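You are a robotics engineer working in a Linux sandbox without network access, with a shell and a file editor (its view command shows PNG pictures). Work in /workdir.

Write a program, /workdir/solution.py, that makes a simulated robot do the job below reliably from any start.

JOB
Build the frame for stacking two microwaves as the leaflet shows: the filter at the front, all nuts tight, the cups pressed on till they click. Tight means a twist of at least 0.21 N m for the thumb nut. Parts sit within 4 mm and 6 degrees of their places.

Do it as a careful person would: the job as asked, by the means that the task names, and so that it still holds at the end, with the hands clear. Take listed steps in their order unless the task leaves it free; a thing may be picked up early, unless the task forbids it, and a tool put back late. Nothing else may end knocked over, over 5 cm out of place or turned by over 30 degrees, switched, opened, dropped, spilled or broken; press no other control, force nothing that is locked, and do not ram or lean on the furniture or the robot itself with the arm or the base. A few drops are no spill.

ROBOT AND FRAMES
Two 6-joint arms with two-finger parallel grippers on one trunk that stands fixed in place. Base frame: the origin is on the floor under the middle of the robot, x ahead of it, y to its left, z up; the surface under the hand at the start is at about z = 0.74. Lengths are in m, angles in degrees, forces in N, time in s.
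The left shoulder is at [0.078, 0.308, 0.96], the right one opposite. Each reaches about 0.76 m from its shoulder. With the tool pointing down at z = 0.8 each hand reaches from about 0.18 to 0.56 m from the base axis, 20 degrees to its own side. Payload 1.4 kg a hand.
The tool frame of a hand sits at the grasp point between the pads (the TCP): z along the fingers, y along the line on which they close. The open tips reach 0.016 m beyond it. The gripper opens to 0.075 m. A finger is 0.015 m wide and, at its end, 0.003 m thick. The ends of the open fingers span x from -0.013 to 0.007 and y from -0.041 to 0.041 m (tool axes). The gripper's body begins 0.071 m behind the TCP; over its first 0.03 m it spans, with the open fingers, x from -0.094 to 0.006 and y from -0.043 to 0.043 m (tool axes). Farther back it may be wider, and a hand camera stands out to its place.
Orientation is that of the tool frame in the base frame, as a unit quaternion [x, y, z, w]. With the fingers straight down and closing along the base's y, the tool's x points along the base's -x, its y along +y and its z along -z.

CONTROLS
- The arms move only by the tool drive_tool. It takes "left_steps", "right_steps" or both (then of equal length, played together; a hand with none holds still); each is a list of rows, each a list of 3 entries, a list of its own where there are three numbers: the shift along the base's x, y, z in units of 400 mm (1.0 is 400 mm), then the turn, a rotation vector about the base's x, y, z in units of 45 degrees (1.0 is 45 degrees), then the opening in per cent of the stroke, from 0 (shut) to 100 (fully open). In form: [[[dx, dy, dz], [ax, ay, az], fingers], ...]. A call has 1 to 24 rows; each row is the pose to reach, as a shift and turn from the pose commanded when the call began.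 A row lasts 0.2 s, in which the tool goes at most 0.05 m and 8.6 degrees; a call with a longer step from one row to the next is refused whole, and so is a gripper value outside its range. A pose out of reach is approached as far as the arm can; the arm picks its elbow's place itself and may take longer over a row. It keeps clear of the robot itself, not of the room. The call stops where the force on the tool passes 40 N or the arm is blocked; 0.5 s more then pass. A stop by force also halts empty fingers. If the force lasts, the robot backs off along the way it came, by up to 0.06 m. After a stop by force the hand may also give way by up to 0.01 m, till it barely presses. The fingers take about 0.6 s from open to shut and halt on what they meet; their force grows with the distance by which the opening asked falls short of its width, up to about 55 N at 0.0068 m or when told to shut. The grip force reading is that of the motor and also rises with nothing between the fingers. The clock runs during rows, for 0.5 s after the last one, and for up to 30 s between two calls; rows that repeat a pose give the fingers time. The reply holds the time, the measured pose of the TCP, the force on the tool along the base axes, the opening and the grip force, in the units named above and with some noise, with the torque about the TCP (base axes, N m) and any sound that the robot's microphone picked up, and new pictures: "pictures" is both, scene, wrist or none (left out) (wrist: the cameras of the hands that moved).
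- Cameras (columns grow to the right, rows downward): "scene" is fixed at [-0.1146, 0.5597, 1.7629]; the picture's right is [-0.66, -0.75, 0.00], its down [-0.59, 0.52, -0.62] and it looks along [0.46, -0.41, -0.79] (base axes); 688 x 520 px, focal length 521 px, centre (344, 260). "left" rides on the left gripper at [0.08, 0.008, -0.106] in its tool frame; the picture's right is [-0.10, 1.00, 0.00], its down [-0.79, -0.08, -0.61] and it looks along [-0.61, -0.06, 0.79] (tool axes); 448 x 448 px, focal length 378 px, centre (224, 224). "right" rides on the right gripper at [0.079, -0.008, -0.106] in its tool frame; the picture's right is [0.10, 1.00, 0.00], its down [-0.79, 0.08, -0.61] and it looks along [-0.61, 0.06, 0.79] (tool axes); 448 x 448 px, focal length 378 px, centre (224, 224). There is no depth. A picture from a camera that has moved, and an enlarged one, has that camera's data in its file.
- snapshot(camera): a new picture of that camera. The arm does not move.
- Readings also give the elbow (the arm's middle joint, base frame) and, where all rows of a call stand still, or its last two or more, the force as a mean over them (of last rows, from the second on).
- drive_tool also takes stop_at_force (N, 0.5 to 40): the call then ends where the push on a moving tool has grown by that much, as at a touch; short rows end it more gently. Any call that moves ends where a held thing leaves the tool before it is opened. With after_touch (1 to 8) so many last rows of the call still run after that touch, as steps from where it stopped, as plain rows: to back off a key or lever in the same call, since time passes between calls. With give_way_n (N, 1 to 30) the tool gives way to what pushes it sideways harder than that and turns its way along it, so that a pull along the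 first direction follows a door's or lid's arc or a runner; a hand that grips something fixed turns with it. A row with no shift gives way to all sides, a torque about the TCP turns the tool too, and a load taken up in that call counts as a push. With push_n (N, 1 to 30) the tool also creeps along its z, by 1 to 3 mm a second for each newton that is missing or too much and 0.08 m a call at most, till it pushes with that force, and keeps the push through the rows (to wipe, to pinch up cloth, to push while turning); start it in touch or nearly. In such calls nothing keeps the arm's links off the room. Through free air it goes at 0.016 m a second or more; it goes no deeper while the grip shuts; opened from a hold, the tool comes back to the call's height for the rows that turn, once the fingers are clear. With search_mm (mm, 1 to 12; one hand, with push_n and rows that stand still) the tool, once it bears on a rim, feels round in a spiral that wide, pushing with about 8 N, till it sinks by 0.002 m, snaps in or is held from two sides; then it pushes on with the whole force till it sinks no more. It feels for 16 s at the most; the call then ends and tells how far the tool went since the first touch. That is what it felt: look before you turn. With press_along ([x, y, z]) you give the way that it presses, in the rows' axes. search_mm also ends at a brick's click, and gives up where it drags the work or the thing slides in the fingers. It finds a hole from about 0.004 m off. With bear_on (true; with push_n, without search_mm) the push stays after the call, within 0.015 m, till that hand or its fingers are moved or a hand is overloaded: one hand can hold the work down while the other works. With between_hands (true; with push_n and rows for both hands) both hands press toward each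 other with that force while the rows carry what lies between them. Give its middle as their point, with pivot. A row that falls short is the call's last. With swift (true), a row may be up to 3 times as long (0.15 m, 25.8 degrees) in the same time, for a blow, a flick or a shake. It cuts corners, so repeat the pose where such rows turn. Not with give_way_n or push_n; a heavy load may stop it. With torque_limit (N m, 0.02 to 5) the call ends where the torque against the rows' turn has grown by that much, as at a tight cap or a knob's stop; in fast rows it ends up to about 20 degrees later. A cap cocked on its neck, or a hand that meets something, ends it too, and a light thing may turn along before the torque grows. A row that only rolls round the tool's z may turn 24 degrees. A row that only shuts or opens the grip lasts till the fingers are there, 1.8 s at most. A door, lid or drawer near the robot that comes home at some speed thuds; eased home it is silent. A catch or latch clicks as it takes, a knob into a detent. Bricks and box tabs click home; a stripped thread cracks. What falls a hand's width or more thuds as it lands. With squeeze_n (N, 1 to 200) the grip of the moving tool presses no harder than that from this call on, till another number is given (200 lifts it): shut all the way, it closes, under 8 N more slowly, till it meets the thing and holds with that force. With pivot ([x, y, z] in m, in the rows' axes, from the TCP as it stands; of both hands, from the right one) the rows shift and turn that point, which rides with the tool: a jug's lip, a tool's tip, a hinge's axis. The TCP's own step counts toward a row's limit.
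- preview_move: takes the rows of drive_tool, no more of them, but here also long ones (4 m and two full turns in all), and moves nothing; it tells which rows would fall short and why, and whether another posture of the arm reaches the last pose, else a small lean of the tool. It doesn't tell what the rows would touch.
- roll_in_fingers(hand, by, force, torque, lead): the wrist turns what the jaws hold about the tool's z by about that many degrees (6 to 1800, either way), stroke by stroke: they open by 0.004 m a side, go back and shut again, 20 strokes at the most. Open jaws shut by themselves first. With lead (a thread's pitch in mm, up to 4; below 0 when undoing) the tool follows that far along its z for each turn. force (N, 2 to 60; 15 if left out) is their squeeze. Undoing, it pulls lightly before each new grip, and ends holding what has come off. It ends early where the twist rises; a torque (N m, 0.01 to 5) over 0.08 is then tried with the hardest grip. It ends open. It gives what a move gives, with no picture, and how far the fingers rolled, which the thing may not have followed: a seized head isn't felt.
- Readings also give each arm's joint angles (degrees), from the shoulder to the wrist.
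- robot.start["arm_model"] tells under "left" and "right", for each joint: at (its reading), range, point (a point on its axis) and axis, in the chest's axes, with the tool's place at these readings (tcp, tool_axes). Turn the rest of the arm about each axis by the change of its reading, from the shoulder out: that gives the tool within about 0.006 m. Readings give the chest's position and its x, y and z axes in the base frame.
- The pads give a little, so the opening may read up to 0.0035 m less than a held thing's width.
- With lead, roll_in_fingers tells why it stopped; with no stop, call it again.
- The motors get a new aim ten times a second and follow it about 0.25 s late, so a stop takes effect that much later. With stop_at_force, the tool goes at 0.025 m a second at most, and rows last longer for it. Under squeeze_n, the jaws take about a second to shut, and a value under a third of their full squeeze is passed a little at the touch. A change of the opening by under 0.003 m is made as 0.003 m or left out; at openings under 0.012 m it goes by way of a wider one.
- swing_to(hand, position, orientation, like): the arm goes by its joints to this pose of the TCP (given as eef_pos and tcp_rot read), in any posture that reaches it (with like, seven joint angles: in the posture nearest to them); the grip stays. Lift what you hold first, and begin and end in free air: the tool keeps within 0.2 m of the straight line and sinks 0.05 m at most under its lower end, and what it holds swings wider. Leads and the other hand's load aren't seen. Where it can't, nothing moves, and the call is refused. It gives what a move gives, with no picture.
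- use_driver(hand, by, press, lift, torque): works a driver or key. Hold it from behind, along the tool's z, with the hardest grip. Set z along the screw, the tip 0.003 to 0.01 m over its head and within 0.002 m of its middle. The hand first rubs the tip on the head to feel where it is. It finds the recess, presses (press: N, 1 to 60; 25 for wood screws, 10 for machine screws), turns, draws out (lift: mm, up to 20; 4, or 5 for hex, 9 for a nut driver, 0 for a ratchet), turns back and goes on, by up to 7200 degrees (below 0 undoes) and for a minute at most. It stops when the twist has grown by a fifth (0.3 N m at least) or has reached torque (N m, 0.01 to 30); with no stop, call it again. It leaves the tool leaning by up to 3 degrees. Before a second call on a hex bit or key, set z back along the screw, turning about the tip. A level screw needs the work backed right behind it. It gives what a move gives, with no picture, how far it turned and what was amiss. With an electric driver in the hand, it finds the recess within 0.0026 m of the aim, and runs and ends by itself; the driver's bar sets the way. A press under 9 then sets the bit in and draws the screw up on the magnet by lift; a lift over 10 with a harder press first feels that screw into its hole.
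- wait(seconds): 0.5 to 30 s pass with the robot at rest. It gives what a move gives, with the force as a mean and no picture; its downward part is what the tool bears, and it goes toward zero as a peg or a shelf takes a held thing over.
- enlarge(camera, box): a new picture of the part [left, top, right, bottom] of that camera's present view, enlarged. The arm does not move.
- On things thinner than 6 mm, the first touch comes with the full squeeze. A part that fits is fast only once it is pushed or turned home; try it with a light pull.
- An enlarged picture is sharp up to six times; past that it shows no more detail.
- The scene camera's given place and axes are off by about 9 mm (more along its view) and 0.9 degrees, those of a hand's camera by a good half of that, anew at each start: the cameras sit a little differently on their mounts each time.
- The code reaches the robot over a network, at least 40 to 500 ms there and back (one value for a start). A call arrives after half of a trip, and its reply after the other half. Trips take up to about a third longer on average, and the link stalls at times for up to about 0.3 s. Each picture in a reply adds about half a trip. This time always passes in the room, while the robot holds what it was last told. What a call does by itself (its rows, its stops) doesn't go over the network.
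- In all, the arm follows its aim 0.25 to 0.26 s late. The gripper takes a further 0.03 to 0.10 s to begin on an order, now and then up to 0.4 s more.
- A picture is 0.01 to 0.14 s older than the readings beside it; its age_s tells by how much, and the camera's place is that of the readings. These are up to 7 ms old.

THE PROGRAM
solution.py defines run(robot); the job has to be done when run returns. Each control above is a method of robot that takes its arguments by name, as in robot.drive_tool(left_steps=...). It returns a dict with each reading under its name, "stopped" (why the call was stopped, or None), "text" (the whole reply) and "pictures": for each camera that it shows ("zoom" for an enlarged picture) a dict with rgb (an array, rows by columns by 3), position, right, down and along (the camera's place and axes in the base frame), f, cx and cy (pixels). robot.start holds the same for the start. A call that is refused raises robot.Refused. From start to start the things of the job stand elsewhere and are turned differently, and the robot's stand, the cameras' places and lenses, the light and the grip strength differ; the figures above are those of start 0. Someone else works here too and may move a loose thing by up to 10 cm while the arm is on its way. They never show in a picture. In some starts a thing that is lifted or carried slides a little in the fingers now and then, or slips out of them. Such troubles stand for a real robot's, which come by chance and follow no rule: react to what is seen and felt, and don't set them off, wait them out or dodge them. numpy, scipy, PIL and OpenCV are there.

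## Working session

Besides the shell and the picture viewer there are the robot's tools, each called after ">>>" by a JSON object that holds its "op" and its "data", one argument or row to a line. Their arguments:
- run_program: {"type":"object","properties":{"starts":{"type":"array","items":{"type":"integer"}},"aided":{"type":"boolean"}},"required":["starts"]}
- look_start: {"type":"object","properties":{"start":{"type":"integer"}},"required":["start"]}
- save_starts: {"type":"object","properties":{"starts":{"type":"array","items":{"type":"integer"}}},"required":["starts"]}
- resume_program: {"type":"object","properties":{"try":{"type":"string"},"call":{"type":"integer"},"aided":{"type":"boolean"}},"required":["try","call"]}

Start 0 reads:
t: 0.0
left_eef_pos: [0.2846, 0.4257, 0.9744]
left_tcp_rot: [0.0, 1.0, 0.004, -0.003]
left_contact_force: [0.4, -0.6, -0.5]
left_wrist_torque: [0.0, 0.02, 0.01]
left_opening: 0.075
left_gripper_force: 0.1
left_joint angles: [-24.7, 5.5, 0.0, 100.2, 74.5, 90.7, -24.7]
left_elbow: [0.1009, 0.3189, 1.2231]
right_eef_pos: [0.2327, -0.4939, 1.0172]
right_tcp_rot: [0.001, 1.0, -0.005, -0.001]
right_contact_force: [0.0, -0.5, 0.1]
right_wrist_torque: [-0.04, -0.03, 0.02]
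right_opening: 0.075
right_gripper_force: 0.0
right_joint angles: [-41.6, 4.3, 0.0, 91.8, 83.7, 90.5, -41.5]
right_elbow: [0.09, -0.3258, 1.223]
chest position: [0.0, 0.0, 0.96]
chest axes: [[1.0, 0.0, 0.0], [0.0, 1.0, 0.0], [0.0, 0.0, 1.0]]
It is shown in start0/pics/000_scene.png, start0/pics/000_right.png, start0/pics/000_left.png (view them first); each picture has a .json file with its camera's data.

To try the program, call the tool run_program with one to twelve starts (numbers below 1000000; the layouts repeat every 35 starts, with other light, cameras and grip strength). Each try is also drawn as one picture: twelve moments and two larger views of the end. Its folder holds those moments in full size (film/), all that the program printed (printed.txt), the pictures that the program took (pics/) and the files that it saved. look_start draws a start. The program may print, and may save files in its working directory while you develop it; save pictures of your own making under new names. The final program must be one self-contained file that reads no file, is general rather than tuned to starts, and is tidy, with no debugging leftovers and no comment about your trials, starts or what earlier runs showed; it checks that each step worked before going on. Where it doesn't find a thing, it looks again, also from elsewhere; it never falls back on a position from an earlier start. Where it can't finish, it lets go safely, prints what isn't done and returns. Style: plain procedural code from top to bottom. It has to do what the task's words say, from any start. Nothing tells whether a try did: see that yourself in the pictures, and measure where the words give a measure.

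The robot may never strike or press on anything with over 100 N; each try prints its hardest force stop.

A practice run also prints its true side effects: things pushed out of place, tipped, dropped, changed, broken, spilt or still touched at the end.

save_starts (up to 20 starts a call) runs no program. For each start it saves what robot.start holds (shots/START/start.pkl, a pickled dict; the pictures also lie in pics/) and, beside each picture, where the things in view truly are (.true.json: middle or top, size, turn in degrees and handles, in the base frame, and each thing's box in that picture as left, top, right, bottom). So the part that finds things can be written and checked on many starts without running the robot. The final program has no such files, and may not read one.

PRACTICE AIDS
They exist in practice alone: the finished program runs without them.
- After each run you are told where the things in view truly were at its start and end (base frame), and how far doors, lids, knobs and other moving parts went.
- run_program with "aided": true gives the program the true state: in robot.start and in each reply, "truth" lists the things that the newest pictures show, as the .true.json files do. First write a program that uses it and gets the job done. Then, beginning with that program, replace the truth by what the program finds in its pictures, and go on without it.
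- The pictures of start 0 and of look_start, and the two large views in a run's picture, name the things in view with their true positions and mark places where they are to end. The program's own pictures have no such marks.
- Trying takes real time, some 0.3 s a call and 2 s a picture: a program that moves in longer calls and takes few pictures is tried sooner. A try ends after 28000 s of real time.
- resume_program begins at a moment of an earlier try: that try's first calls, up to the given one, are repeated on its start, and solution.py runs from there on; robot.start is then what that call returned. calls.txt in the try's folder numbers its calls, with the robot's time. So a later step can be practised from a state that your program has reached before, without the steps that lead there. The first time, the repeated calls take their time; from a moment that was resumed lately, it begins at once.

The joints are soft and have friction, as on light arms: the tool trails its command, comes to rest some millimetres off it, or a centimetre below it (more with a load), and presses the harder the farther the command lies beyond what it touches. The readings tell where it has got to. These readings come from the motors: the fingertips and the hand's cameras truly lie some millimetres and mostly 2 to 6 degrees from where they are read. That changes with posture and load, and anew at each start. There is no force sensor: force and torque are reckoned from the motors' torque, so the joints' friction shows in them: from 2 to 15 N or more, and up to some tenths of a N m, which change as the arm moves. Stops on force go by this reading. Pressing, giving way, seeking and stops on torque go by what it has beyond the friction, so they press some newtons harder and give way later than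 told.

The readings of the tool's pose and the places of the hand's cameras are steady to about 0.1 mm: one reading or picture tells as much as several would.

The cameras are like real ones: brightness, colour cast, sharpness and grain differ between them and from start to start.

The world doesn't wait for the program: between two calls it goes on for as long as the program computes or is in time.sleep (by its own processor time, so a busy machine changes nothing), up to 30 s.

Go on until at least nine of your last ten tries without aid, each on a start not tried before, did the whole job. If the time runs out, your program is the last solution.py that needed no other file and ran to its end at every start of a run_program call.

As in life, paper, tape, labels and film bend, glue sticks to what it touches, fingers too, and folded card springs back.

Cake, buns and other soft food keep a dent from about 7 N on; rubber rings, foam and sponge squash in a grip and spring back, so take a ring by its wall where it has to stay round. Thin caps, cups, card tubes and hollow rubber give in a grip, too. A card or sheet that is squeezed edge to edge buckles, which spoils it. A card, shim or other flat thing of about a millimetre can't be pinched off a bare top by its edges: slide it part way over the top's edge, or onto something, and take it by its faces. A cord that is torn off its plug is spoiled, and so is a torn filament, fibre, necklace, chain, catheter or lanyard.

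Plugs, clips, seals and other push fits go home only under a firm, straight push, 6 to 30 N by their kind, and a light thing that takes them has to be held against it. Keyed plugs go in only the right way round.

```bash
cd /workdir; ls -laR . | head -50; cat start0/pics/*.json; nproc; free -g; python3 -V
```

```text
.:
total 16
drwxr-xr-x  4 agent agent 4096 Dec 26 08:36 .
drwxr-xr-x 22 root  root  4096 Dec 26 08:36 ..
drwxr-xr-x  2 agent agent 4096 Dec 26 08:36 pics
drwxr-xr-x  3 agent agent 4096 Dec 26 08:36 start0

./pics:
total 8
drwxr-xr-x 2 agent agent 4096 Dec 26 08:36 .
drwxr-xr-x 4 agent agent 4096 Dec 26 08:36 ..

./start0:
total 12
drwxr-xr-x 3 agent agent 4096 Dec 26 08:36 .
drwxr-xr-x 4 agent agent 4096 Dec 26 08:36 ..
drwxr-xr-x 2 agent agent 4096 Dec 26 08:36 pics

./start0/pics:
total 1112
drwxr-xr-x 2 agent agent   4096 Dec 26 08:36 .
drwxr-xr-x 3 agent agent   4096 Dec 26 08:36 ..
-rw-r--r-- 1 agent agent    198 Jan  1  1970 000_left.json
-rw-r--r-- 1 agent agent 273973 Jan  1  1970 000_left.png
-rw-r--r-- 1 agent agent    199 Jan  1  1970 000_right.json
-rw-r--r-- 1 agent agent 216519 Jan  1  1970 000_right.png
-rw-r--r-- 1 agent agent    200 Jan  1  1970 000_scene.json
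-rw-r--r-- 1 agent agent 625710 Jan  1  1970 000_scene.png
{"position": [0.2063, 0.432, 1.0806], "right": [0.0963, 0.9953, 0.0087], "down": [0.7909, -0.0818, 0.6065], "along": [0.6043, -0.0515, -0.7951], "f": 378.3, "cx": 224.0, "cy": 224.0, "age_s": 0.118}{"position": [0.1535, -0.4998, 1.1243], "right": [-0.0974, 0.9952, -0.0107], "down": [0.7878, 0.0836, 0.6102], "along": [0.6082, 0.051, -0.7921], "f": 378.3, "cx": 224.0, "cy": 224.0, "age_s": 0.131}{"position": [-0.1146, 0.5597, 1.7629], "right": [-0.6606, -0.7507, 0.0], "down": [-0.5902, 0.5194, -0.6179], "along": [0.4639, -0.4082, -0.7862], "f": 520.6, "cx": 344.0, "cy": 260.0, "age_s": 0.113}2
               total        used        free      shared  buff/cache   available
Mem:               3           0           3           0           0           3
Swap:              0           0           0
Python 3.13.15
```

View /workdir/start0/pics/000_scene.png

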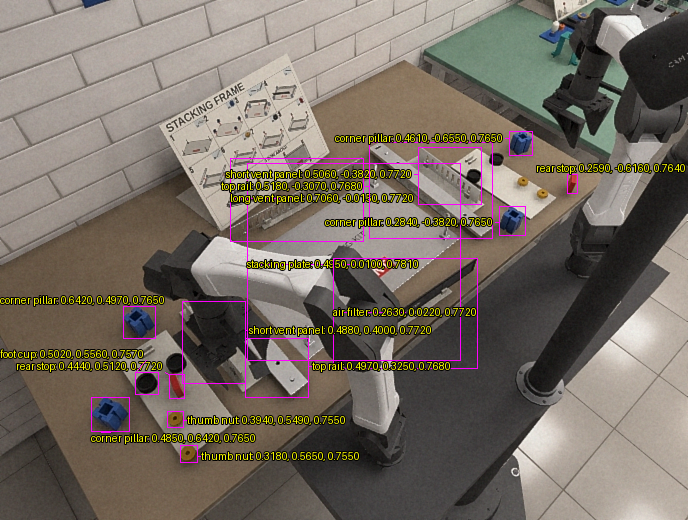

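View /workdir/start0/pics/000_right.png

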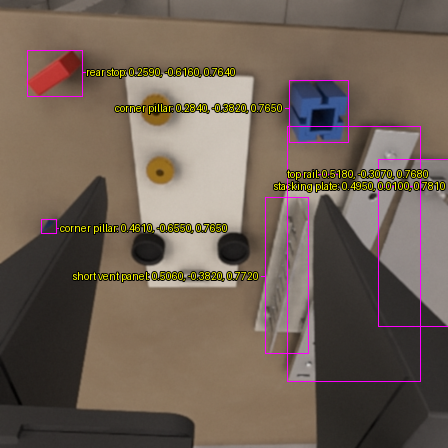

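View /workdir/start0/pics/000_left.png

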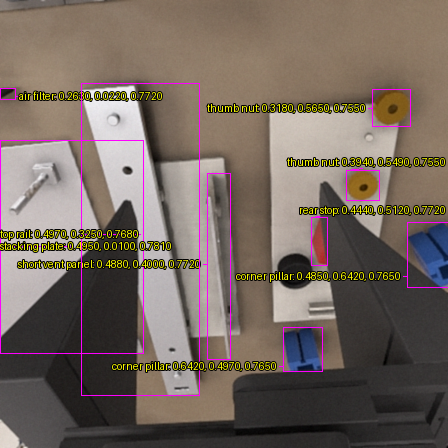

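>>> {"op": "save_starts", "data": {
  "starts": [0,1,2,3,4,5,6,7,8,9,10,11,12,13,14,15,16,17,18,19]
}}

```text
shots/0: start.pkl, pics/000_scene.true.json, pics/000_right.true.json, pics/000_left.true.json
shots/1: start.pkl, pics/000_scene.true.json, pics/000_right.true.json, pics/000_left.true.json
shots/2: start.pkl, pics/000_scene.true.json, pics/000_right.true.json, pics/000_left.true.json
shots/3: start.pkl, pics/000_scene.true.json, pics/000_right.true.json, pics/000_left.true.json
shots/4: start.pkl, pics/000_scene.true.json, pics/000_right.true.json, pics/000_left.true.json
shots/5: start.pkl, pics/000_scene.true.json, pics/000_right.true.json, pics/000_left.true.json
shots/6: start.pkl, pics/000_scene.true.json, pics/000_right.true.json, pics/000_left.true.json
shots/7: start.pkl, pics/000_scene.true.json, pics/000_right.true.json, pics/000_left.true.json
shots/8: start.pkl, pics/000_scene.true.json, pics/000_right.true.json, pics/000_left.true.json
shots/9: start.pkl, pics/000_scene.true.json, pics/000_right.true.json, pics/000_left.true.json
shots/10: start.pkl, pics/000_scene.true.json, pics/000_right.true.json, pics/000_left.true.json
shots/11: start.pkl, pics/000_scene.true.json, pics/000_right.true.json, pics/000_left.true.json
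shots/12: start.pkl, pics/000_scene.true.json, pics/000_right.true.json, pics/000_left.true.json
shots/13: start.pkl, pics/000_scene.true.json, pics/000_right.true.json, pics/000_left.true.json
shots/14: start.pkl, pics/000_scene.true.json, pics/000_right.true.json, pics/000_left.true.json
shots/15: start.pkl, pics/000_scene.true.json, pics/000_right.true.json, pics/000_left.true.json
shots/16: start.pkl, pics/000_scene.true.json, pics/000_right.true.json, pics/000_left.true.json
shots/17: start.pkl, pics/000_scene.true.json, pics/000_right.true.json, pics/000_left.true.json
shots/18: start.pkl, pics/000_scene.true.json, pics/000_right.true.json, pics/000_left.true.json
shots/19: start.pkl, pics/000_scene.true.json, pics/000_right.true.json, pics/000_left.true.json
```

>>> {"op": "look_start", "data": {
  "start": 1
}}

```text
t: 0.0
left_eef_pos: [0.2906, 0.4199, 0.9763]
left_tcp_rot: [-0.001, 1.0, 0.005, -0.001]
left_contact_force: [-0.7, 0.3, -0.1]
left_wrist_torque: [0.04, -0.03, -0.04]
left_opening: 0.075
left_gripper_force: 0.1
left_joint angles: [-23.3, 5.8, 0.0, 99.3, 74.7, 90.6, -23.1]
left_elbow: [0.1029, 0.3181, 1.2233]
right_eef_pos: [0.227, -0.5016, 0.9772]
right_tcp_rot: [0.002, 1.0, -0.006, -0.003]
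right_contact_force: [-0.3, 0.1, 0.4]
right_wrist_torque: [0.0, 0.04, -0.01]
right_opening: 0.075
right_gripper_force: 0.0
right_joint angles: [-43.3, 4.0, 0.0, 101.1, 74.6, 90.7, -43.1]
right_elbow: [0.0882, -0.3259, 1.2231]
chest position: [0.0, -0.0, 0.9601]
chest axes: [[1.0, 0.0, 0.0], [0.0, 1.0, 0.0], [0.0, 0.0, 1.0]]
pictures: runs/002_start1/pics/000_scene.png, runs/002_start1/pics/000_right.png, runs/002_start1/pics/000_left.png
```

```bash
cd /workdir; ls -R shots/0 runs; cat shots/0/pics/000_scene.true.json; echo; python3 -c "
import pickle
d=pickle.load(open('shots/0/start.pkl','rb'))
for k,v in d.items():
    if k=='pictures':
        for c,p in v.items(): print(c,{a:(b if a!='rgb' else b.shape) for a,b in p.items()})
    else: print(k,v)
"; pip list 2>/dev/null
```

```text
runs:
002_start1

runs/002_start1:
pics

runs/002_start1/pics:
000_left.json
000_left.png
000_right.json
000_right.png
000_scene.json
000_scene.png

shots/0:
pics
start.pkl

shots/0/pics:
000_left.json
000_left.png
000_left.true.json
000_right.json
000_right.png
000_right.true.json
000_scene.json
000_scene.png
000_scene.true.json
{"time_s": 0.0, "things": [{"name": "stacking plate", "centre": [0.495, 0.01, 0.781], "size": [0.52, 0.32, 0.083], "yaw": -89.0, "tilt": 0, "foot_top_z": [0.74, 0.823], "box": [247, 163, 460, 360]}, {"name": "air filter", "centre": [0.263, 0.022, 0.772], "size": [0.43, 0.003, 0.048], "yaw": -94.0, "tilt": 0, "foot_top_z": [0.748, 0.796], "box": [333, 258, 477, 368]}, {"name": "short vent panel", "centre": [0.488, 0.4, 0.772], "size": [0.23, 0.003, 0.048], "yaw": 0.0, "tilt": 0, "foot_top_z": [0.748, 0.796], "box": [182, 301, 245, 383]}, {"name": "top rail", "centre": [0.497, 0.325, 0.768], "size": [0.045, 0.437, 0.017], "yaw": -90.0, "tilt": 0, "foot_top_z": [0.76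, 0.777], "box": [245, 338, 308, 397]}, {"name": "rear stop", "centre": [0.444, 0.512, 0.772], "size": [0.036, 0.014, 0.049], "yaw": -13.0, "tilt": 0, "foot_top_z": [0.748, 0.797], "box": [169, 374, 184, 398]}, {"name": "corner pillar", "centre": [0.485, 0.642, 0.765], "size": [0.04, 0.04, 0.05], "yaw": 26.0, "tilt": 0, "foot_top_z": [0.74, 0.79], "box": [91, 397, 129, 431]}, {"name": "corner pillar", "centre": [0.642, 0.497, 0.765], "size": [0.04, 0.04, 0.05], "yaw": -77.0, "tilt": 0, "foot_top_z": [0.74, 0.79], "box": [123, 306, 155, 338]}, {"name": "long vent panel", "centre": [0.706, -0.015, 0.772], "size": [0.43, 0.003, 0.048], "yaw": -93.0, "tilt": 0, "foot_top_z": [0.748, 0.796], "box": [230, 158, 363, 241]}, {"name": "short vent panel", "centre": [0.506, -0.382, 0.772], "size": [0.23, 0.003, 0.048], "yaw": -2.0, "tilt": 0, "foot_top_z": [0.748, 0.796], "box": [418, 147, 481, 204]}, {"name": "top rail", "centre": [0.518, -0.307, 0.768], "size": [0.045, 0.437, 0.017], "yaw": -92.0, "tilt": 0, "foot_top_z": [0.76, 0.777], "box": [369, 142, 492, 238]}, {"name": "rear stop", "centre": [0.259, -0.616, 0.764], "size": [0.036, 0.014, 0.049], "yaw": -58.0, "tilt": 0, "foot_top_z": [0.74, 0.789], "box": [567, 174, 577, 193]}, {"name": "corner pillar", "centre": [0.284, -0.382, 0.765], "size": [0.04, 0.04, 0.05], "yaw": 95.0, "tilt": 0, "foot_top_z": [0.74, 0.79], "box": [499, 206, 525, 235]}, {"name": "corner pillar", "centre": [0.461, -0.655, 0.765], "size": [0.04, 0.04, 0.05], "yaw": 165.0, "tilt": 0, "foot_top_z": [0.74, 0.79], "box": [509, 131, 532, 155]}, {"name": "thumb nut", "centre": [0.318, 0.565, 0.755], "size": [0.029, 0.029, 0.015], "yaw": -48.0, "tilt": 0, "foot_top_z": [0.748, 0.763], "box": [180, 445, 197, 462]}, {"name": "foot cup", "centre": [0.502, 0.556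, 0.757], "size": [0.04, 0.04, 0.018], "yaw": -90.0, "tilt": 0, "foot_top_z": [0.748, 0.766], "box": [135, 372, 158, 394]}, {"name": "thumb nut", "centre": [0.394, 0.549, 0.755], "size": [0.029, 0.029, 0.015], "yaw": 10.0, "tilt": 0, "foot_top_z": [0.748, 0.763], "box": [167, 411, 183, 427]}]}
stopped None
text t: 0.0
left_eef_pos: [0.2846, 0.4257, 0.9744]
left_tcp_rot: [0.0, 1.0, 0.004, -0.003]
left_contact_force: [0.4, -0.6, -0.5]
left_wrist_torque: [0.0, 0.02, 0.01]
left_opening: 0.075
left_gripper_force: 0.1
left_joint angles: [-24.7, 5.5, 0.0, 100.2, 74.5, 90.7, -24.7]
left_elbow: [0.1009, 0.3189, 1.2231]
right_eef_pos: [0.2327, -0.4939, 1.0172]
right_tcp_rot: [0.001, 1.0, -0.005, -0.001]
right_contact_force: [0.0, -0.5, 0.1]
right_wrist_torque: [-0.04, -0.03, 0.02]
right_opening: 0.075
right_gripper_force: 0.0
right_joint angles: [-41.6, 4.3, 0.0, 91.8, 83.7, 90.5, -41.5]
right_elbow: [0.09, -0.3258, 1.223]
chest position: [0.0, 0.0, 0.96]
chest axes: [[1.0, 0.0, 0.0], [0.0, 1.0, 0.0], [0.0, 0.0, 1.0]]
t 0.0
left_eef_pos [0.2846, 0.4257, 0.9744]
left_tcp_rot [0.0, 1.0, 0.004, -0.003]
left_contact_force [0.4, -0.6, -0.5]
left_wrist_torque [0.0, 0.02, 0.01]
left_opening 0.075
left_gripper_force 0.1
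left_joint angles [-24.7, 5.5, 0.0, 100.2, 74.5, 90.7, -24.7]
left_elbow [0.1009, 0.3189, 1.2231]
right_eef_pos [0.2327, -0.4939, 1.0172]
right_tcp_rot [0.001, 1.0, -0.005, -0.001]
right_contact_force [0.0, -0.5, 0.1]
right_wrist_torque [-0.04, -0.03, 0.02]
right_opening 0.075
right_gripper_force 0.0
right_joint angles [-41.6, 4.3, 0.0, 91.8, 83.7, 90.5, -41.5]
right_elbow [0.09, -0.3258, 1.223]
chest position [0.0, 0.0, 0.96]
chest axes [[1.0, 0.0, 0.0], [0.0, 1.0, 0.0], [0.0, 0.0, 1.0]]
scene {'position': array([-0.1146,  0.5597,  1.7629]), 'right': array([-0.6606, -0.7507,  0.    ]), 'down': array([-0.5902,  0.5194, -0.6179]), 'along': array([ 0.4639, -0.4082, -0.7862]), 'f': 520.6, 'cx': 344.0, 'cy': 260.0, 'age_s': 0.113, 'rgb': (520, 688, 3)}
right {'position': array([ 0.1535, -0.4998,  1.1243]), 'right': array([-0.0974,  0.9952, -0.0107]), 'down': array([0.7878, 0.0836, 0.6102]), 'along': array([ 0.6082,  0.051 , -0.7921]), 'f': 378.3, 'cx': 224.0, 'cy': 224.0, 'age_s': 0.131, 'rgb': (448, 448, 3)}
left {'position': array([0.2063, 0.432 , 1.0806]), 'right': array([0.0963, 0.9953, 0.0087]), 'down': array([ 0.7909, -0.0818,  0.6065]), 'along': array([ 0.6043, -0.0515, -0.7951]), 'f': 378.3, 'cx': 224.0, 'cy': 224.0, 'age_s': 0.118, 'rgb': (448, 448, 3)}
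arm_model {'left': {'at': [-24.69, 5.46, 0.0, 100.19, 74.49, 90.65, -24.67], 'range': [[-148.0, 173.0], [-88.0, 118.0], [0.0, 0.0], [2.0, 175.0], [-88.0, 88.0], [2.0, 178.0], [-118.0, 118.0]], 'point': [[0.06, 0.3, -0.0409], [0.0782, 0.3083, 0.0], [0.0782, 0.3083, 0.0], [0.101, 0.3188, 0.2628], [0.3301, 0.4241, 0.2545], [0.3658, 0.4406, 0.1804], [0.3296, 0.4244, 0.1452]], 'axis': [[0.0, 0.0, -1.0], [-0.4177, 0.9086, 0.0], [0.0, 0.0, 0.0], [-0.4177, 0.9086, 0.0], [-0.4177, 0.9086, 0.0], [0.9086, 0.4177, -0.0025], [0.0071, -0.0093, 0.9999]], 'slides': [False, False, False, False, False, False, False], 'tcp': [0.2847, 0.4256, 0.0145], 'tool_axes': [[-1.0, -0.0004, 0.0071], [-0.0003, 1.0, 0.0093], [-0.0071, 0.0093, -0.9999]]}, 'right': {'at': [-41.56, 4.25, 0.0, 91.77, 83.66, 90.54, -41.48], 'range': [[-148.0, 173.0], [-88.0, 118.0], [0.0, 0.0], [2.0, 175.0], [-88.0, 88.0], [2.0, 178.0], [-118.0, 118.0]], 'point': [[0.06, -0.3, -0.0409], [0.075, -0.3132, 0.0], [0.075, -0.3132, 0.0], [0.0896, -0.3262, 0.2633], [0.2767, -0.492, 0.2973], [0.3065, -0.5185, 0.2235], [0.2769, -0.4927, 0.188]], 'axis': [[0.0, 0.0, 1.0], [0.6634, 0.7483, 0.0], [0.0, 0.0, 0.0], [0.6634, 0.7483, 0.0], [0.6634, 0.7483, 0.0], [-0.7483, 0.6633, -0.0057], [-0.0019, -0.0108, -0.9999]], 'slides': [False, False, False, False, False, False, False], 'tcp': [0.2326, -0.4941, 0.0571], 'tool_axes': [[-1.0, 0.0013, 0.0019], [0.0013, 0.9999, -0.0108], [-0.0019, -0.0108, -0.9999]]}}
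```

View /workdir/runs/002_start1/pics/000_scene.png

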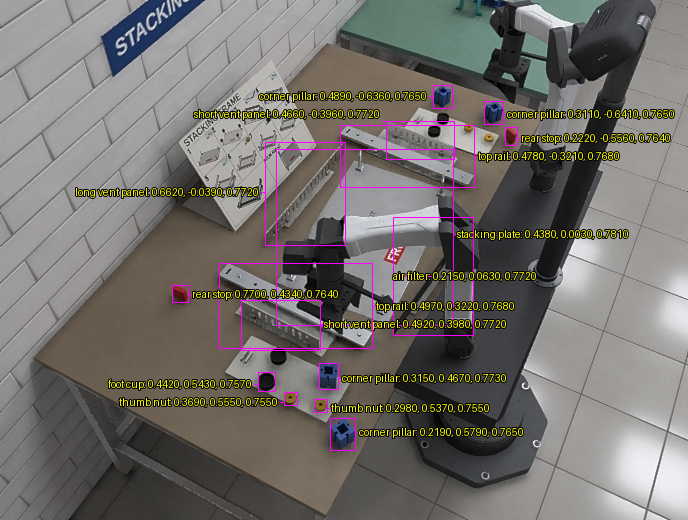

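```bash
cd /workdir; cat > solution.py <<'EOF'
import numpy as np
def run(robot):
    r = robot.enlarge(camera="scene", box=[150, 45, 340, 235])
    print(r["text"])
    print({k: (v if k!='rgb' else v.shape) for k,v in r["pictures"]["zoom"].items()})
    for b in ([160,90,260,190],[230,50,330,150],[190,140,290,240],[250,100,340,190]):
        robot.enlarge(camera="scene", box=b)
    robot.enlarge(camera="scene", box=[330, 120, 590, 300])
    robot.enlarge(camera="scene", box=[80, 280, 330, 480])
    print(dir(robot))
    print(robot.start.keys())
    print(robot.start.get("truth"))
EOF
python3 -c "
from PIL import Image
ims=[Image.open(f'shots/{i}/pics/000_scene.png') for i in range(6)]
W=Image.new('RGB',(688*3,520*2))
for i,m in enumerate(ims): W.paste(m,(688*(i%3),520*(i//3)))
W.save('m.png')
"
```

```text
(no output)
```

>>> {"op": "run_program", "data": {
  "starts": [0],
  "aided": true
}}

```text
start 0: the program ran to its end; ended at 1 s after 7 calls; force stops 0; side effects: none; picture: runs/003_start0/film.png
truly, at the start (base frame, m): stacking plate middle [0.495, 0.01, 0.781], turned -89.0 degrees; air filter middle [0.263, 0.022, 0.772], turned -94.0 degrees; short vent panel middle [0.488, 0.4, 0.772], turned 0.0 degrees; top rail middle [0.497, 0.325, 0.768], turned -90.0 degrees; rear stop middle [0.444, 0.512, 0.772], turned -13.0 degrees; corner pillar middle [0.485, 0.642, 0.765], turned 26.0 degrees; corner pillar middle [0.642, 0.497, 0.765], turned -77.0 degrees; long vent panel middle [0.706, -0.015, 0.772], turned -93.0 degrees; short vent panel middle [0.506, -0.382, 0.772], turned -2.0 degrees; top rail middle [0.518, -0.307, 0.768], turned -92.0 degrees; rear stop middle [0.259, -0.616, 0.764], turned -58.0 degrees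; corner pillar middle [0.284, -0.382, 0.765], turned 95.0 degrees; corner pillar middle [0.461, -0.655, 0.765], turned 165.0 degrees; thumb nut middle [0.318, 0.565, 0.755], turned -48.0 degrees; foot cup middle [0.502, 0.556, 0.757], turned -90.0 degrees; thumb nut middle [0.394, 0.549, 0.755], turned 10.0 degrees
truly, at the end (base frame, m): stacking plate middle [0.495, 0.01, 0.781], turned -89.0 degrees; air filter middle [0.263, 0.022, 0.772], turned -94.0 degrees; short vent panel middle [0.488, 0.4, 0.772], turned 0.0 degrees; top rail middle [0.497, 0.325, 0.768], turned -90.0 degrees; rear stop middle [0.444, 0.512, 0.772], turned -13.0 degrees; corner pillar middle [0.485, 0.642, 0.765], turned 26.0 degrees; corner pillar middle [0.642, 0.497, 0.765], turned -77.0 degrees; long vent panel middle [0.706, -0.015, 0.772], turned -93.0 degrees; short vent panel middle [0.506, -0.382, 0.772], turned -2.0 degrees; top rail middle [0.518, -0.307, 0.768], turned -92.0 degrees; rear stop middle [0.259, -0.616, 0.764], turned -58.0 degrees; corner pillar middle [0.284, -0.382, 0.765], turned 95.0 degrees; corner pillar middle [0.461, -0.655, 0.765], turned 165.0 degrees; thumb nut middle [0.318, 0.565, 0.755], turned -48.0 degrees; foot cup middle [0.502, 0.556, 0.757], turned -90.0 degrees; thumb nut middle [0.394, 0.549, 0.755], turned 10.0 degrees
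'right_eef_pos', 'right_tcp_rot', 'right_contact_force', 'right_wrist_torque', 'right_opening', 'right_gripper_force', 'right_joint angles', 'right_elbow', 'chest position', 'chest axes', 'truth', 'pictures', 'arm_model'])
[{'name': 'stacking plate', 'centre': [0.495, 0.01, 0.781], 'size': [0.52, 0.32, 0.083], 'yaw': -89.0, 'tilt': 0, 'foot_top_z': [0.74, 0.823]}, {'name': 'air filter', 'centre': [0.263, 0.022, 0.772], 'size': [0.43, 0.003, 0.048], 'yaw': -94.0, 'tilt': 0, 'foot_top_z': [0.748, 0.796]}, {'name': 'short vent panel', 'centre': [0.488, 0.4, 0.772], 'size': [0.23, 0.003, 0.048], 'yaw': 0.0, 'tilt': 0, 'foot_top_z': [0.748, 0.796]}, {'name': 'top rail', 'centre': [0.497, 0.325, 0.768], 'size': [0.045, 0.437, 0.017], 'yaw': -90.0, 'tilt': 0, 'foot_top_z': [0.76, 0.777]}, {'name': 'rear stop', 'centre': [0.444, 0.512, 0.772], 'size': [0.036, 0.014, 0.049], 'yaw': -13.0, 'tilt': 0, 'foot_top_z': [0.748, 0.797]}, {'name': 'corner pillar', 'centre': [0.485, 0.642, 0.765], 'size': [0.04, 0.04, 0.05], 'yaw': 26.0, 'tilt': 0, 'foot_top_z': [0.74, 0.79]}, {'name': 'corner pillar', 'centre': [0.642, 0.497, 0.765], 'size': [0.04, 0.04, 0.05], 'yaw': -77.0, 'tilt': 0, 'foot_top_z': [0.74, 0.79]}, {'name': 'long vent panel', 'centre': [0.706, -0.015, 0.772], 'size': [0.43, 0.003, 0.048], 'yaw': -93.0, 'tilt': 0, 'foot_top_z': [0.748, 0.796]}, {'name': 'short vent panel', 'centre': [0.506, -0.382, 0.772], 'size': [0.23, 0.003, 0.048], 'yaw': -2.0, 'tilt': 0, 'foot_top_z': [0.748, 0.796]}, {'name': 'top rail', 'centre': [0.518, -0.307, 0.768], 'size': [0.045, 0.437, 0.017], 'yaw': -92.0, 'tilt': 0, 'foot_top_z': [0.76, 0.777]}, {'name': 'rear stop', 'centre': [0.259, -0.616, 0.764], 'size': [0.036, 0.014, 0.049], 'yaw': -58.0, 'tilt': 0, 'foot_top_z': [0.74, 0.789]}, {'name':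 'corner pillar', 'centre': [0.284, -0.382, 0.765], 'size': [0.04, 0.04, 0.05], 'yaw': 95.0, 'tilt': 0, 'foot_top_z': [0.74, 0.79]}, {'name': 'corner pillar', 'centre': [0.461, -0.655, 0.765], 'size': [0.04, 0.04, 0.05], 'yaw': 165.0, 'tilt': 0, 'foot_top_z': [0.74, 0.79]}, {'name': 'thumb nut', 'centre': [0.318, 0.565, 0.755], 'size': [0.029, 0.029, 0.015], 'yaw': -48.0, 'tilt': 0, 'foot_top_z': [0.748, 0.763]}, {'name': 'foot cup', 'centre': [0.502, 0.556, 0.757], 'size': [0.04, 0.04, 0.018], 'yaw': -90.0, 'tilt': 0, 'foot_top_z': [0.748, 0.766]}, {'name': 'thumb nut', 'centre': [0.394, 0.549, 0.755], 'size': [0.029, 0.029, 0.015], 'yaw': 10.0, 'tilt': 0, 'foot_top_z': [0.748, 0.763]}]
```

View /workdir/m.png

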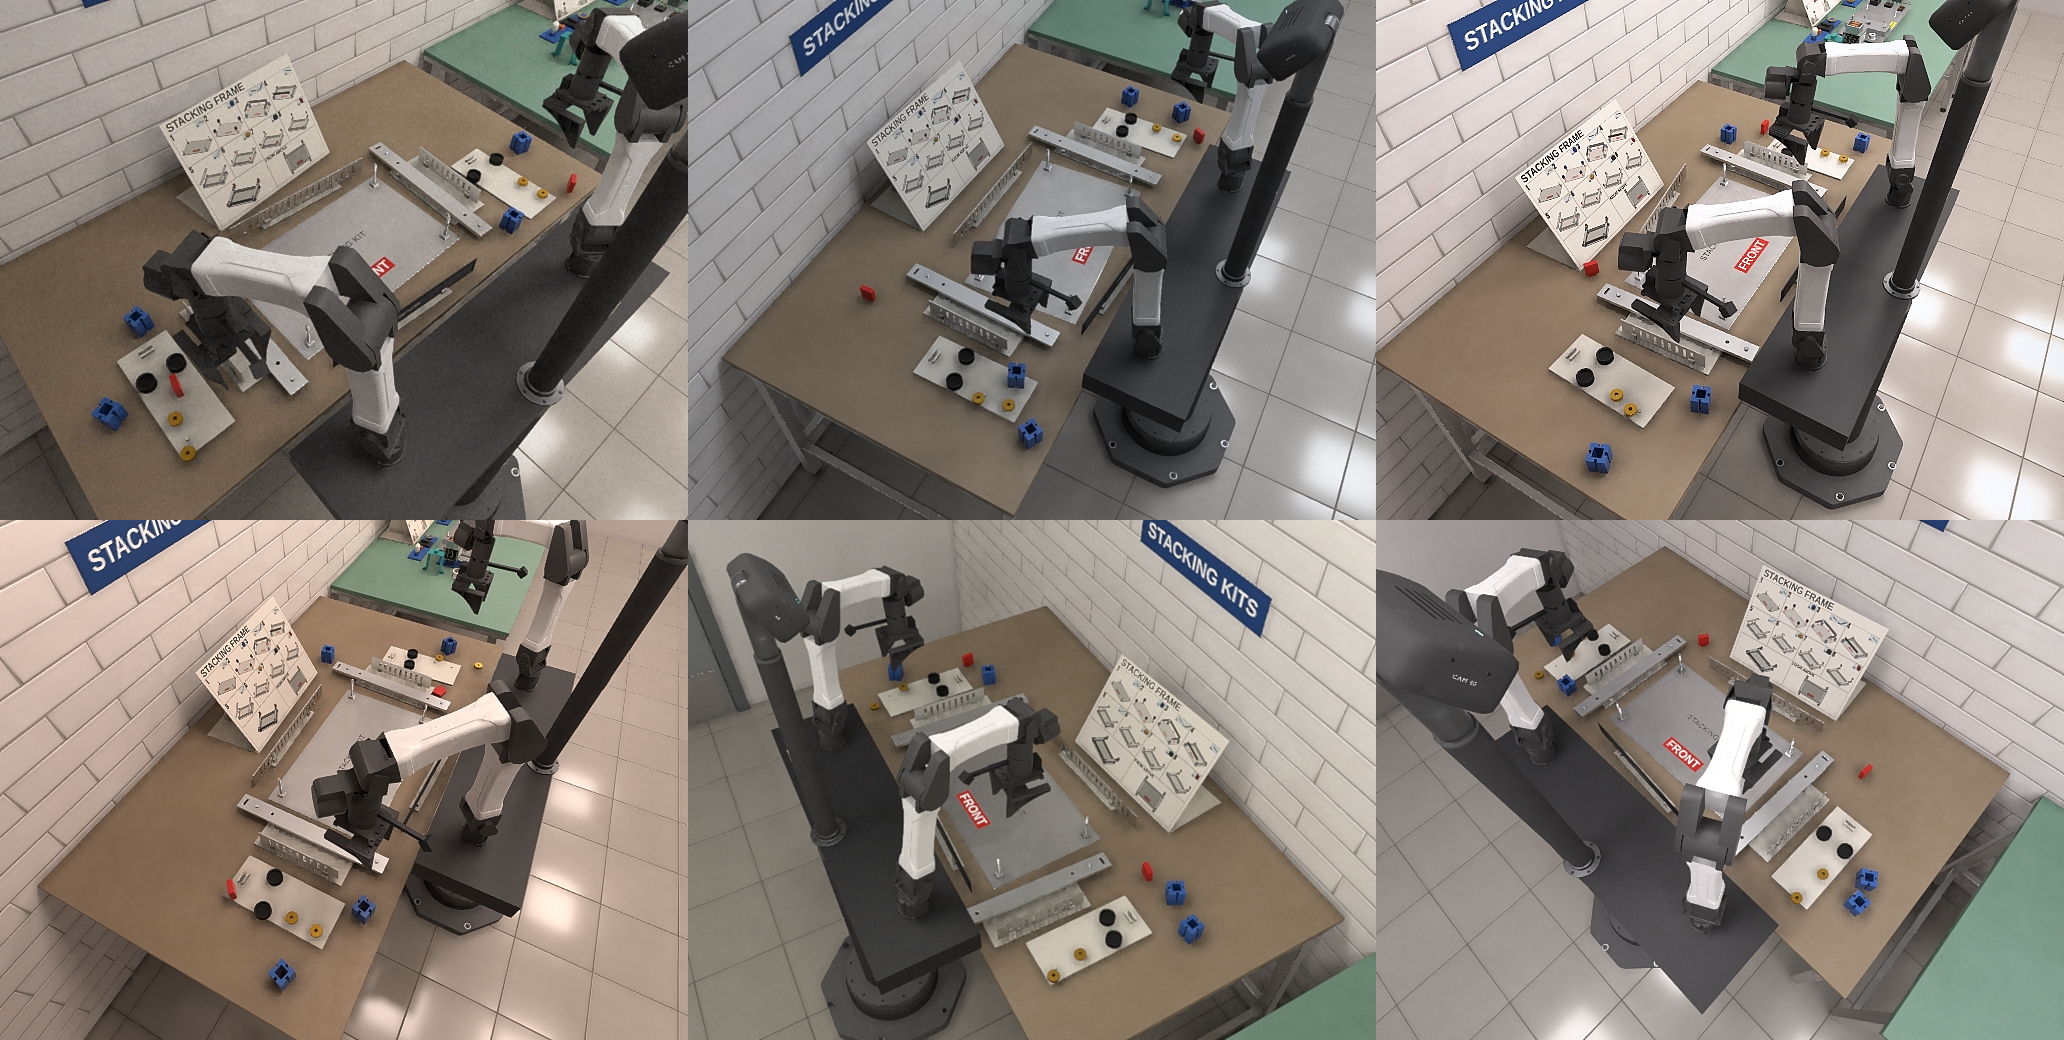

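```bash
cd /workdir; ls -R runs/003_start0; cat runs/003_start0/printed.txt | cut -c1-1500 | head -40; cat runs/003_start0/calls.txt
```

```text
runs/003_start0:
calls.txt
film
film.png
pics
printed.txt
solution.py

runs/003_start0/film:
00_0s.png
01_0s.png
02_0s.png
03_0s.png
04_0s.png
05_0s.png
06_1s.png
07_1s.png
08_1s.png
09_1s.png
10_1s.png
11_1s.png

runs/003_start0/pics:
000_left.json
000_left.png
000_right.json
000_right.png
000_scene.json
000_scene.png
001_zoom.json
001_zoom.png
002_zoom.json
002_zoom.png
003_zoom.json
003_zoom.png
004_zoom.json
004_zoom.png
005_zoom.json
005_zoom.png
006_zoom.json
006_zoom.png
007_zoom.json
007_zoom.png
2.74 times; it has an f, cx and cy of its own
{'position': array([-0.1146,  0.5597,  1.7629]), 'right': array([-0.6606, -0.7507,  0.    ]), 'down': array([-0.5902,  0.5194, -0.6179]), 'along': array([ 0.4639, -0.4082, -0.7862]), 'f': 1424.7, 'cx': 614.9, 'cy': 588.4, 'age_s': 0.126, 'rgb': (520, 688, 3)}
['Refused', '__class__', '__delattr__', '__dict__', '__dir__', '__doc__', '__eq__', '__firstlineno__', '__format__', '__ge__', '__getattr__', '__getattribute__', '__getstate__', '__gt__', '__hash__', '__init__', '__init_subclass__', '__le__', '__lt__', '__module__', '__ne__', '__new__', '__reduce__', '__reduce_ex__', '__repr__', '__setattr__', '__sizeof__', '__static_attributes__', '__str__', '__subclasshook__', '__weakref__', '_answer', '_n', 'start']
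dict_keys(['stopped', 'text', 't', 'left_eef_pos', 'left_tcp_rot', 'left_contact_force', 'left_wrist_torque', 'left_opening', 'left_gripper_force', 'left_joint angles', 'left_elbow', 'right_eef_pos', 'right_tcp_rot', 'right_contact_force', 'right_wrist_torque', 'right_opening', 'right_gripper_force', 'right_joint angles', 'right_elbow', 'chest position', 'chest axes', 'truth', 'pictures', 'arm_model'])
[{'name': 'stacking plate', 'centre': [0.495, 0.01, 0.781], 'size': [0.52, 0.32, 0.083], 'yaw': -89.0, 'tilt': 0, 'foot_top_z': [0.74, 0.823]}, {'name': 'air filter', 'centre': [0.263, 0.022, 0.772], 'size': [0.43, 0.003, 0.048], 'yaw': -94.0, 'tilt': 0, 'foot_top_z': [0.748, 0.796]}, {'name': 'short vent panel', 'centre': [0.488, 0.4, 0.772], 'size': [0.23, 0.003, 0.048], 'yaw': 0.0, 'tilt': 0, 'foot_top_z': [0.748, 0.796]}, {'name': 'top rail', 'centre': [0.497, 0.325, 0.768], 'size': [0.045, 0.437, 0.017], 'yaw': -90.0, 'tilt': 0, 'foot_top_z': [0.76, 0.777]}, {'name': 'rear stop', 'centre': [0.444, 0.512, 0.772], 'size': [0.036, 0.014, 0.049], 'yaw': -13.0, 'tilt': 0, 'foot_top_z': [0.748, 0.797]}, {'name': 'corner pillar', 'centre': [0.485, 0.642, 0.765], 'size': [0.04, 0.04, 0.05], 'yaw': 26.0, 'tilt': 0, 'foot_top_z': [0.74, 0.79]}, {'name': 'corner pillar', 'centre': [0.642, 0.497, 0.765], 'size': [0.04, 0.04, 0.05], 'yaw': -77.0, 'tilt': 0, 'foot_top_z': [0.74, 0.79]}, {'name': 'long vent panel', 'centre': [0.706, -0.015, 0.772], 'size': [0.43, 0.003, 0.048], 'yaw': -93.0, 'tilt': 0, 'foot_top_z': [0.748, 0.796]}, {'name': 'short vent panel', 'centre': [0.506, -0.382, 0.772], 'size': [0.23, 0.003, 0.048], 'yaw': -2.0, 'tilt': 0, 'foot_top_z': [0.748, 0.796]}, {'name': 'top rail', 'centre': [0.518, -0.307, 0.768], 'size': [0.045, 0.437, 0.017], 'yaw': -92.0, 'tilt':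 0, 'foot_top_z': [0.76, 0.777]}, {'name': 'rear stop', 'centre': [0.259, -0.616, 0.764], 'size': [0.036
1 0.1 s enlarge
2 0.2 s enlarge
3 0.3 s enlarge
4 0.5 s enlarge
5 0.6 s enlarge
6 0.7 s enlarge
7 0.8 s enlarge
```

View /workdir/runs/003_start0/film.png

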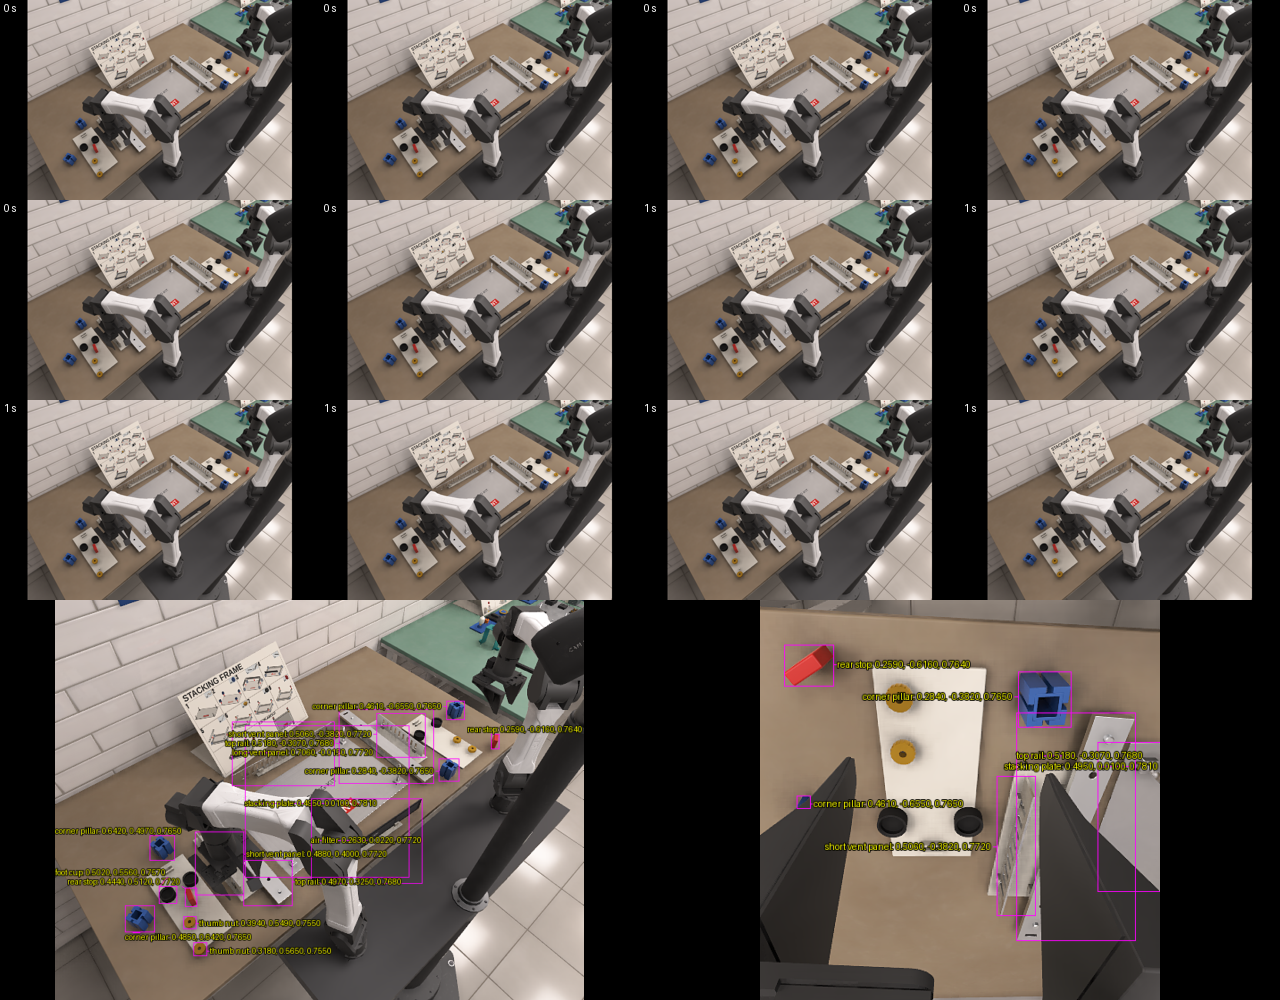

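View /workdir/runs/003_start0/pics/001_zoom.png

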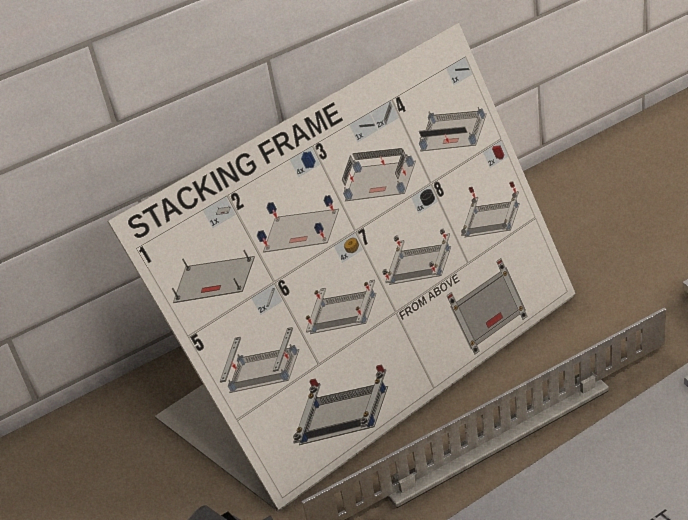

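View /workdir/runs/003_start0/pics/003_zoom.png

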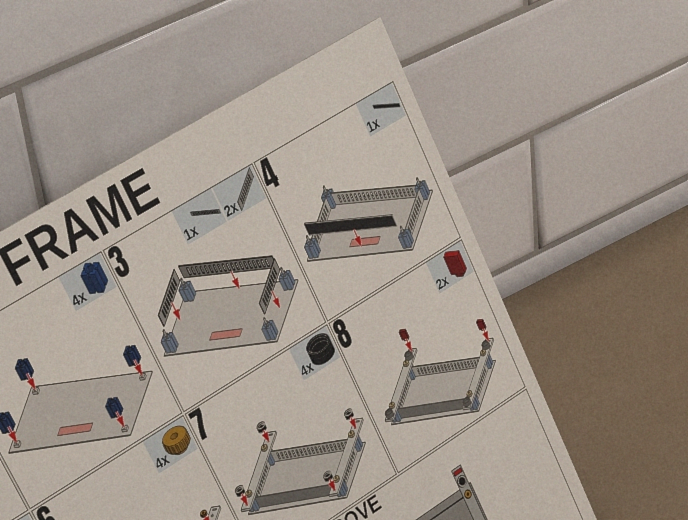

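View /workdir/runs/003_start0/pics/006_zoom.png

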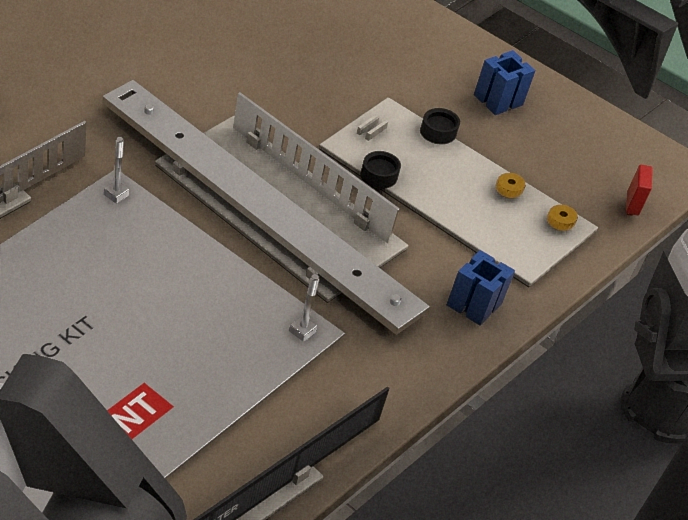

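View /workdir/runs/003_start0/pics/007_zoom.png

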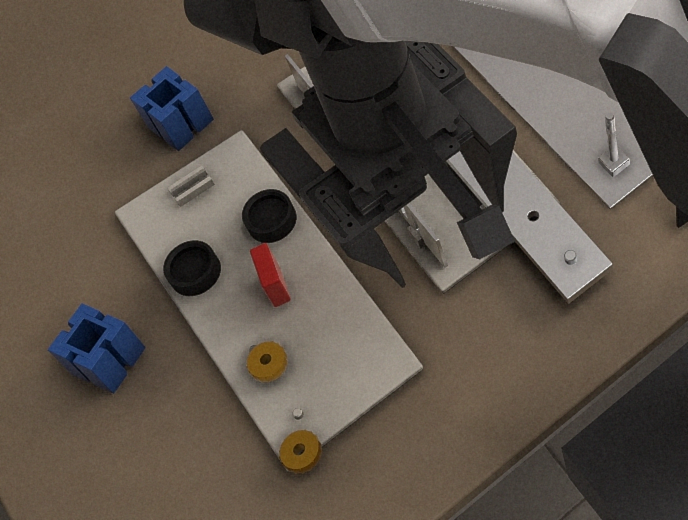

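```bash
mkdir -p /workdir/dev; cd /workdir; cat > dev/base0.py <<'EOF'
import numpy as np, time, os, sys
from scipy.spatial.transform import Rotation as Rot
DOWN = np.diag([-1., 1., -1.])
def Rz(a): return Rot.from_euler('z', a, degrees=True).as_matrix()
def Ry(a): return Rot.from_euler('y', a, degrees=True).as_matrix()
def Rx(a): return Rot.from_euler('x', a, degrees=True).as_matrix()
S = {}
def note(r):
    if 'left_eef_pos' in r: S['r'] = r
    return r
def pose(h):
    r = S['r']
    return np.array(r[h+'_eef_pos'], float), Rot.from_quat(r[h+'_tcp_rot']).as_matrix()
def move(robot, h, p, R, grip=100, step=0.04, astep=7, hold=1, **kw):
    p0, R0 = pose(h)
    d = np.array(p)-p0; rv = Rot.from_matrix(R@R0.T).as_rotvec(degrees=True)
    n = int(max(1, np.ceil(np.linalg.norm(d)/step), np.ceil(np.linalg.norm(rv)/astep)))
    k = int(np.ceil(n/22)); n = int(np.ceil(n/k))
    for j in range(k):
        rows = [[list(d/k*(i+1)/n/0.4), list(rv/k*(i+1)/n/45), grip] for i in range(n)]
        if j == k-1: rows += [rows[-1]]*hold
        r = note(robot.drive_tool(**{h+'_steps': rows}, **kw))
    p1, R1 = pose(h)
    print(h, 'move', np.round(p,4), 'err', np.round((p1-p)*1000,1), np.round(Rot.from_matrix(R1@R.T).as_rotvec(degrees=True),2), r['stopped'], r[h+'_contact_force'], r[h+'_joint angles'])
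    return r
EOF
cat dev/base0.py > solution.py; cat >> solution.py <<'EOF'
def run(robot):
    note(robot.start)
    print(os.getcwd(), os.listdir('.'), os.path.exists('/workdir/dev/base0.py'), os.cpu_count())
    r = move(robot, 'left', [0.45, 0.25, 1.0], DOWN)
    print(r['text'])
    r = move(robot, 'left', [0.58, 0.05, 0.98], Rz(-10)@Ry(-25)@DOWN)
    robot.snapshot(camera='left')
    for y in (0, 112, 224):
        for x in (0, 112, 224):
            robot.enlarge(camera='left', box=[x, y, x+224, y+224])
    robot.snapshot(camera='scene')
EOF
```

```text
(no output)
```

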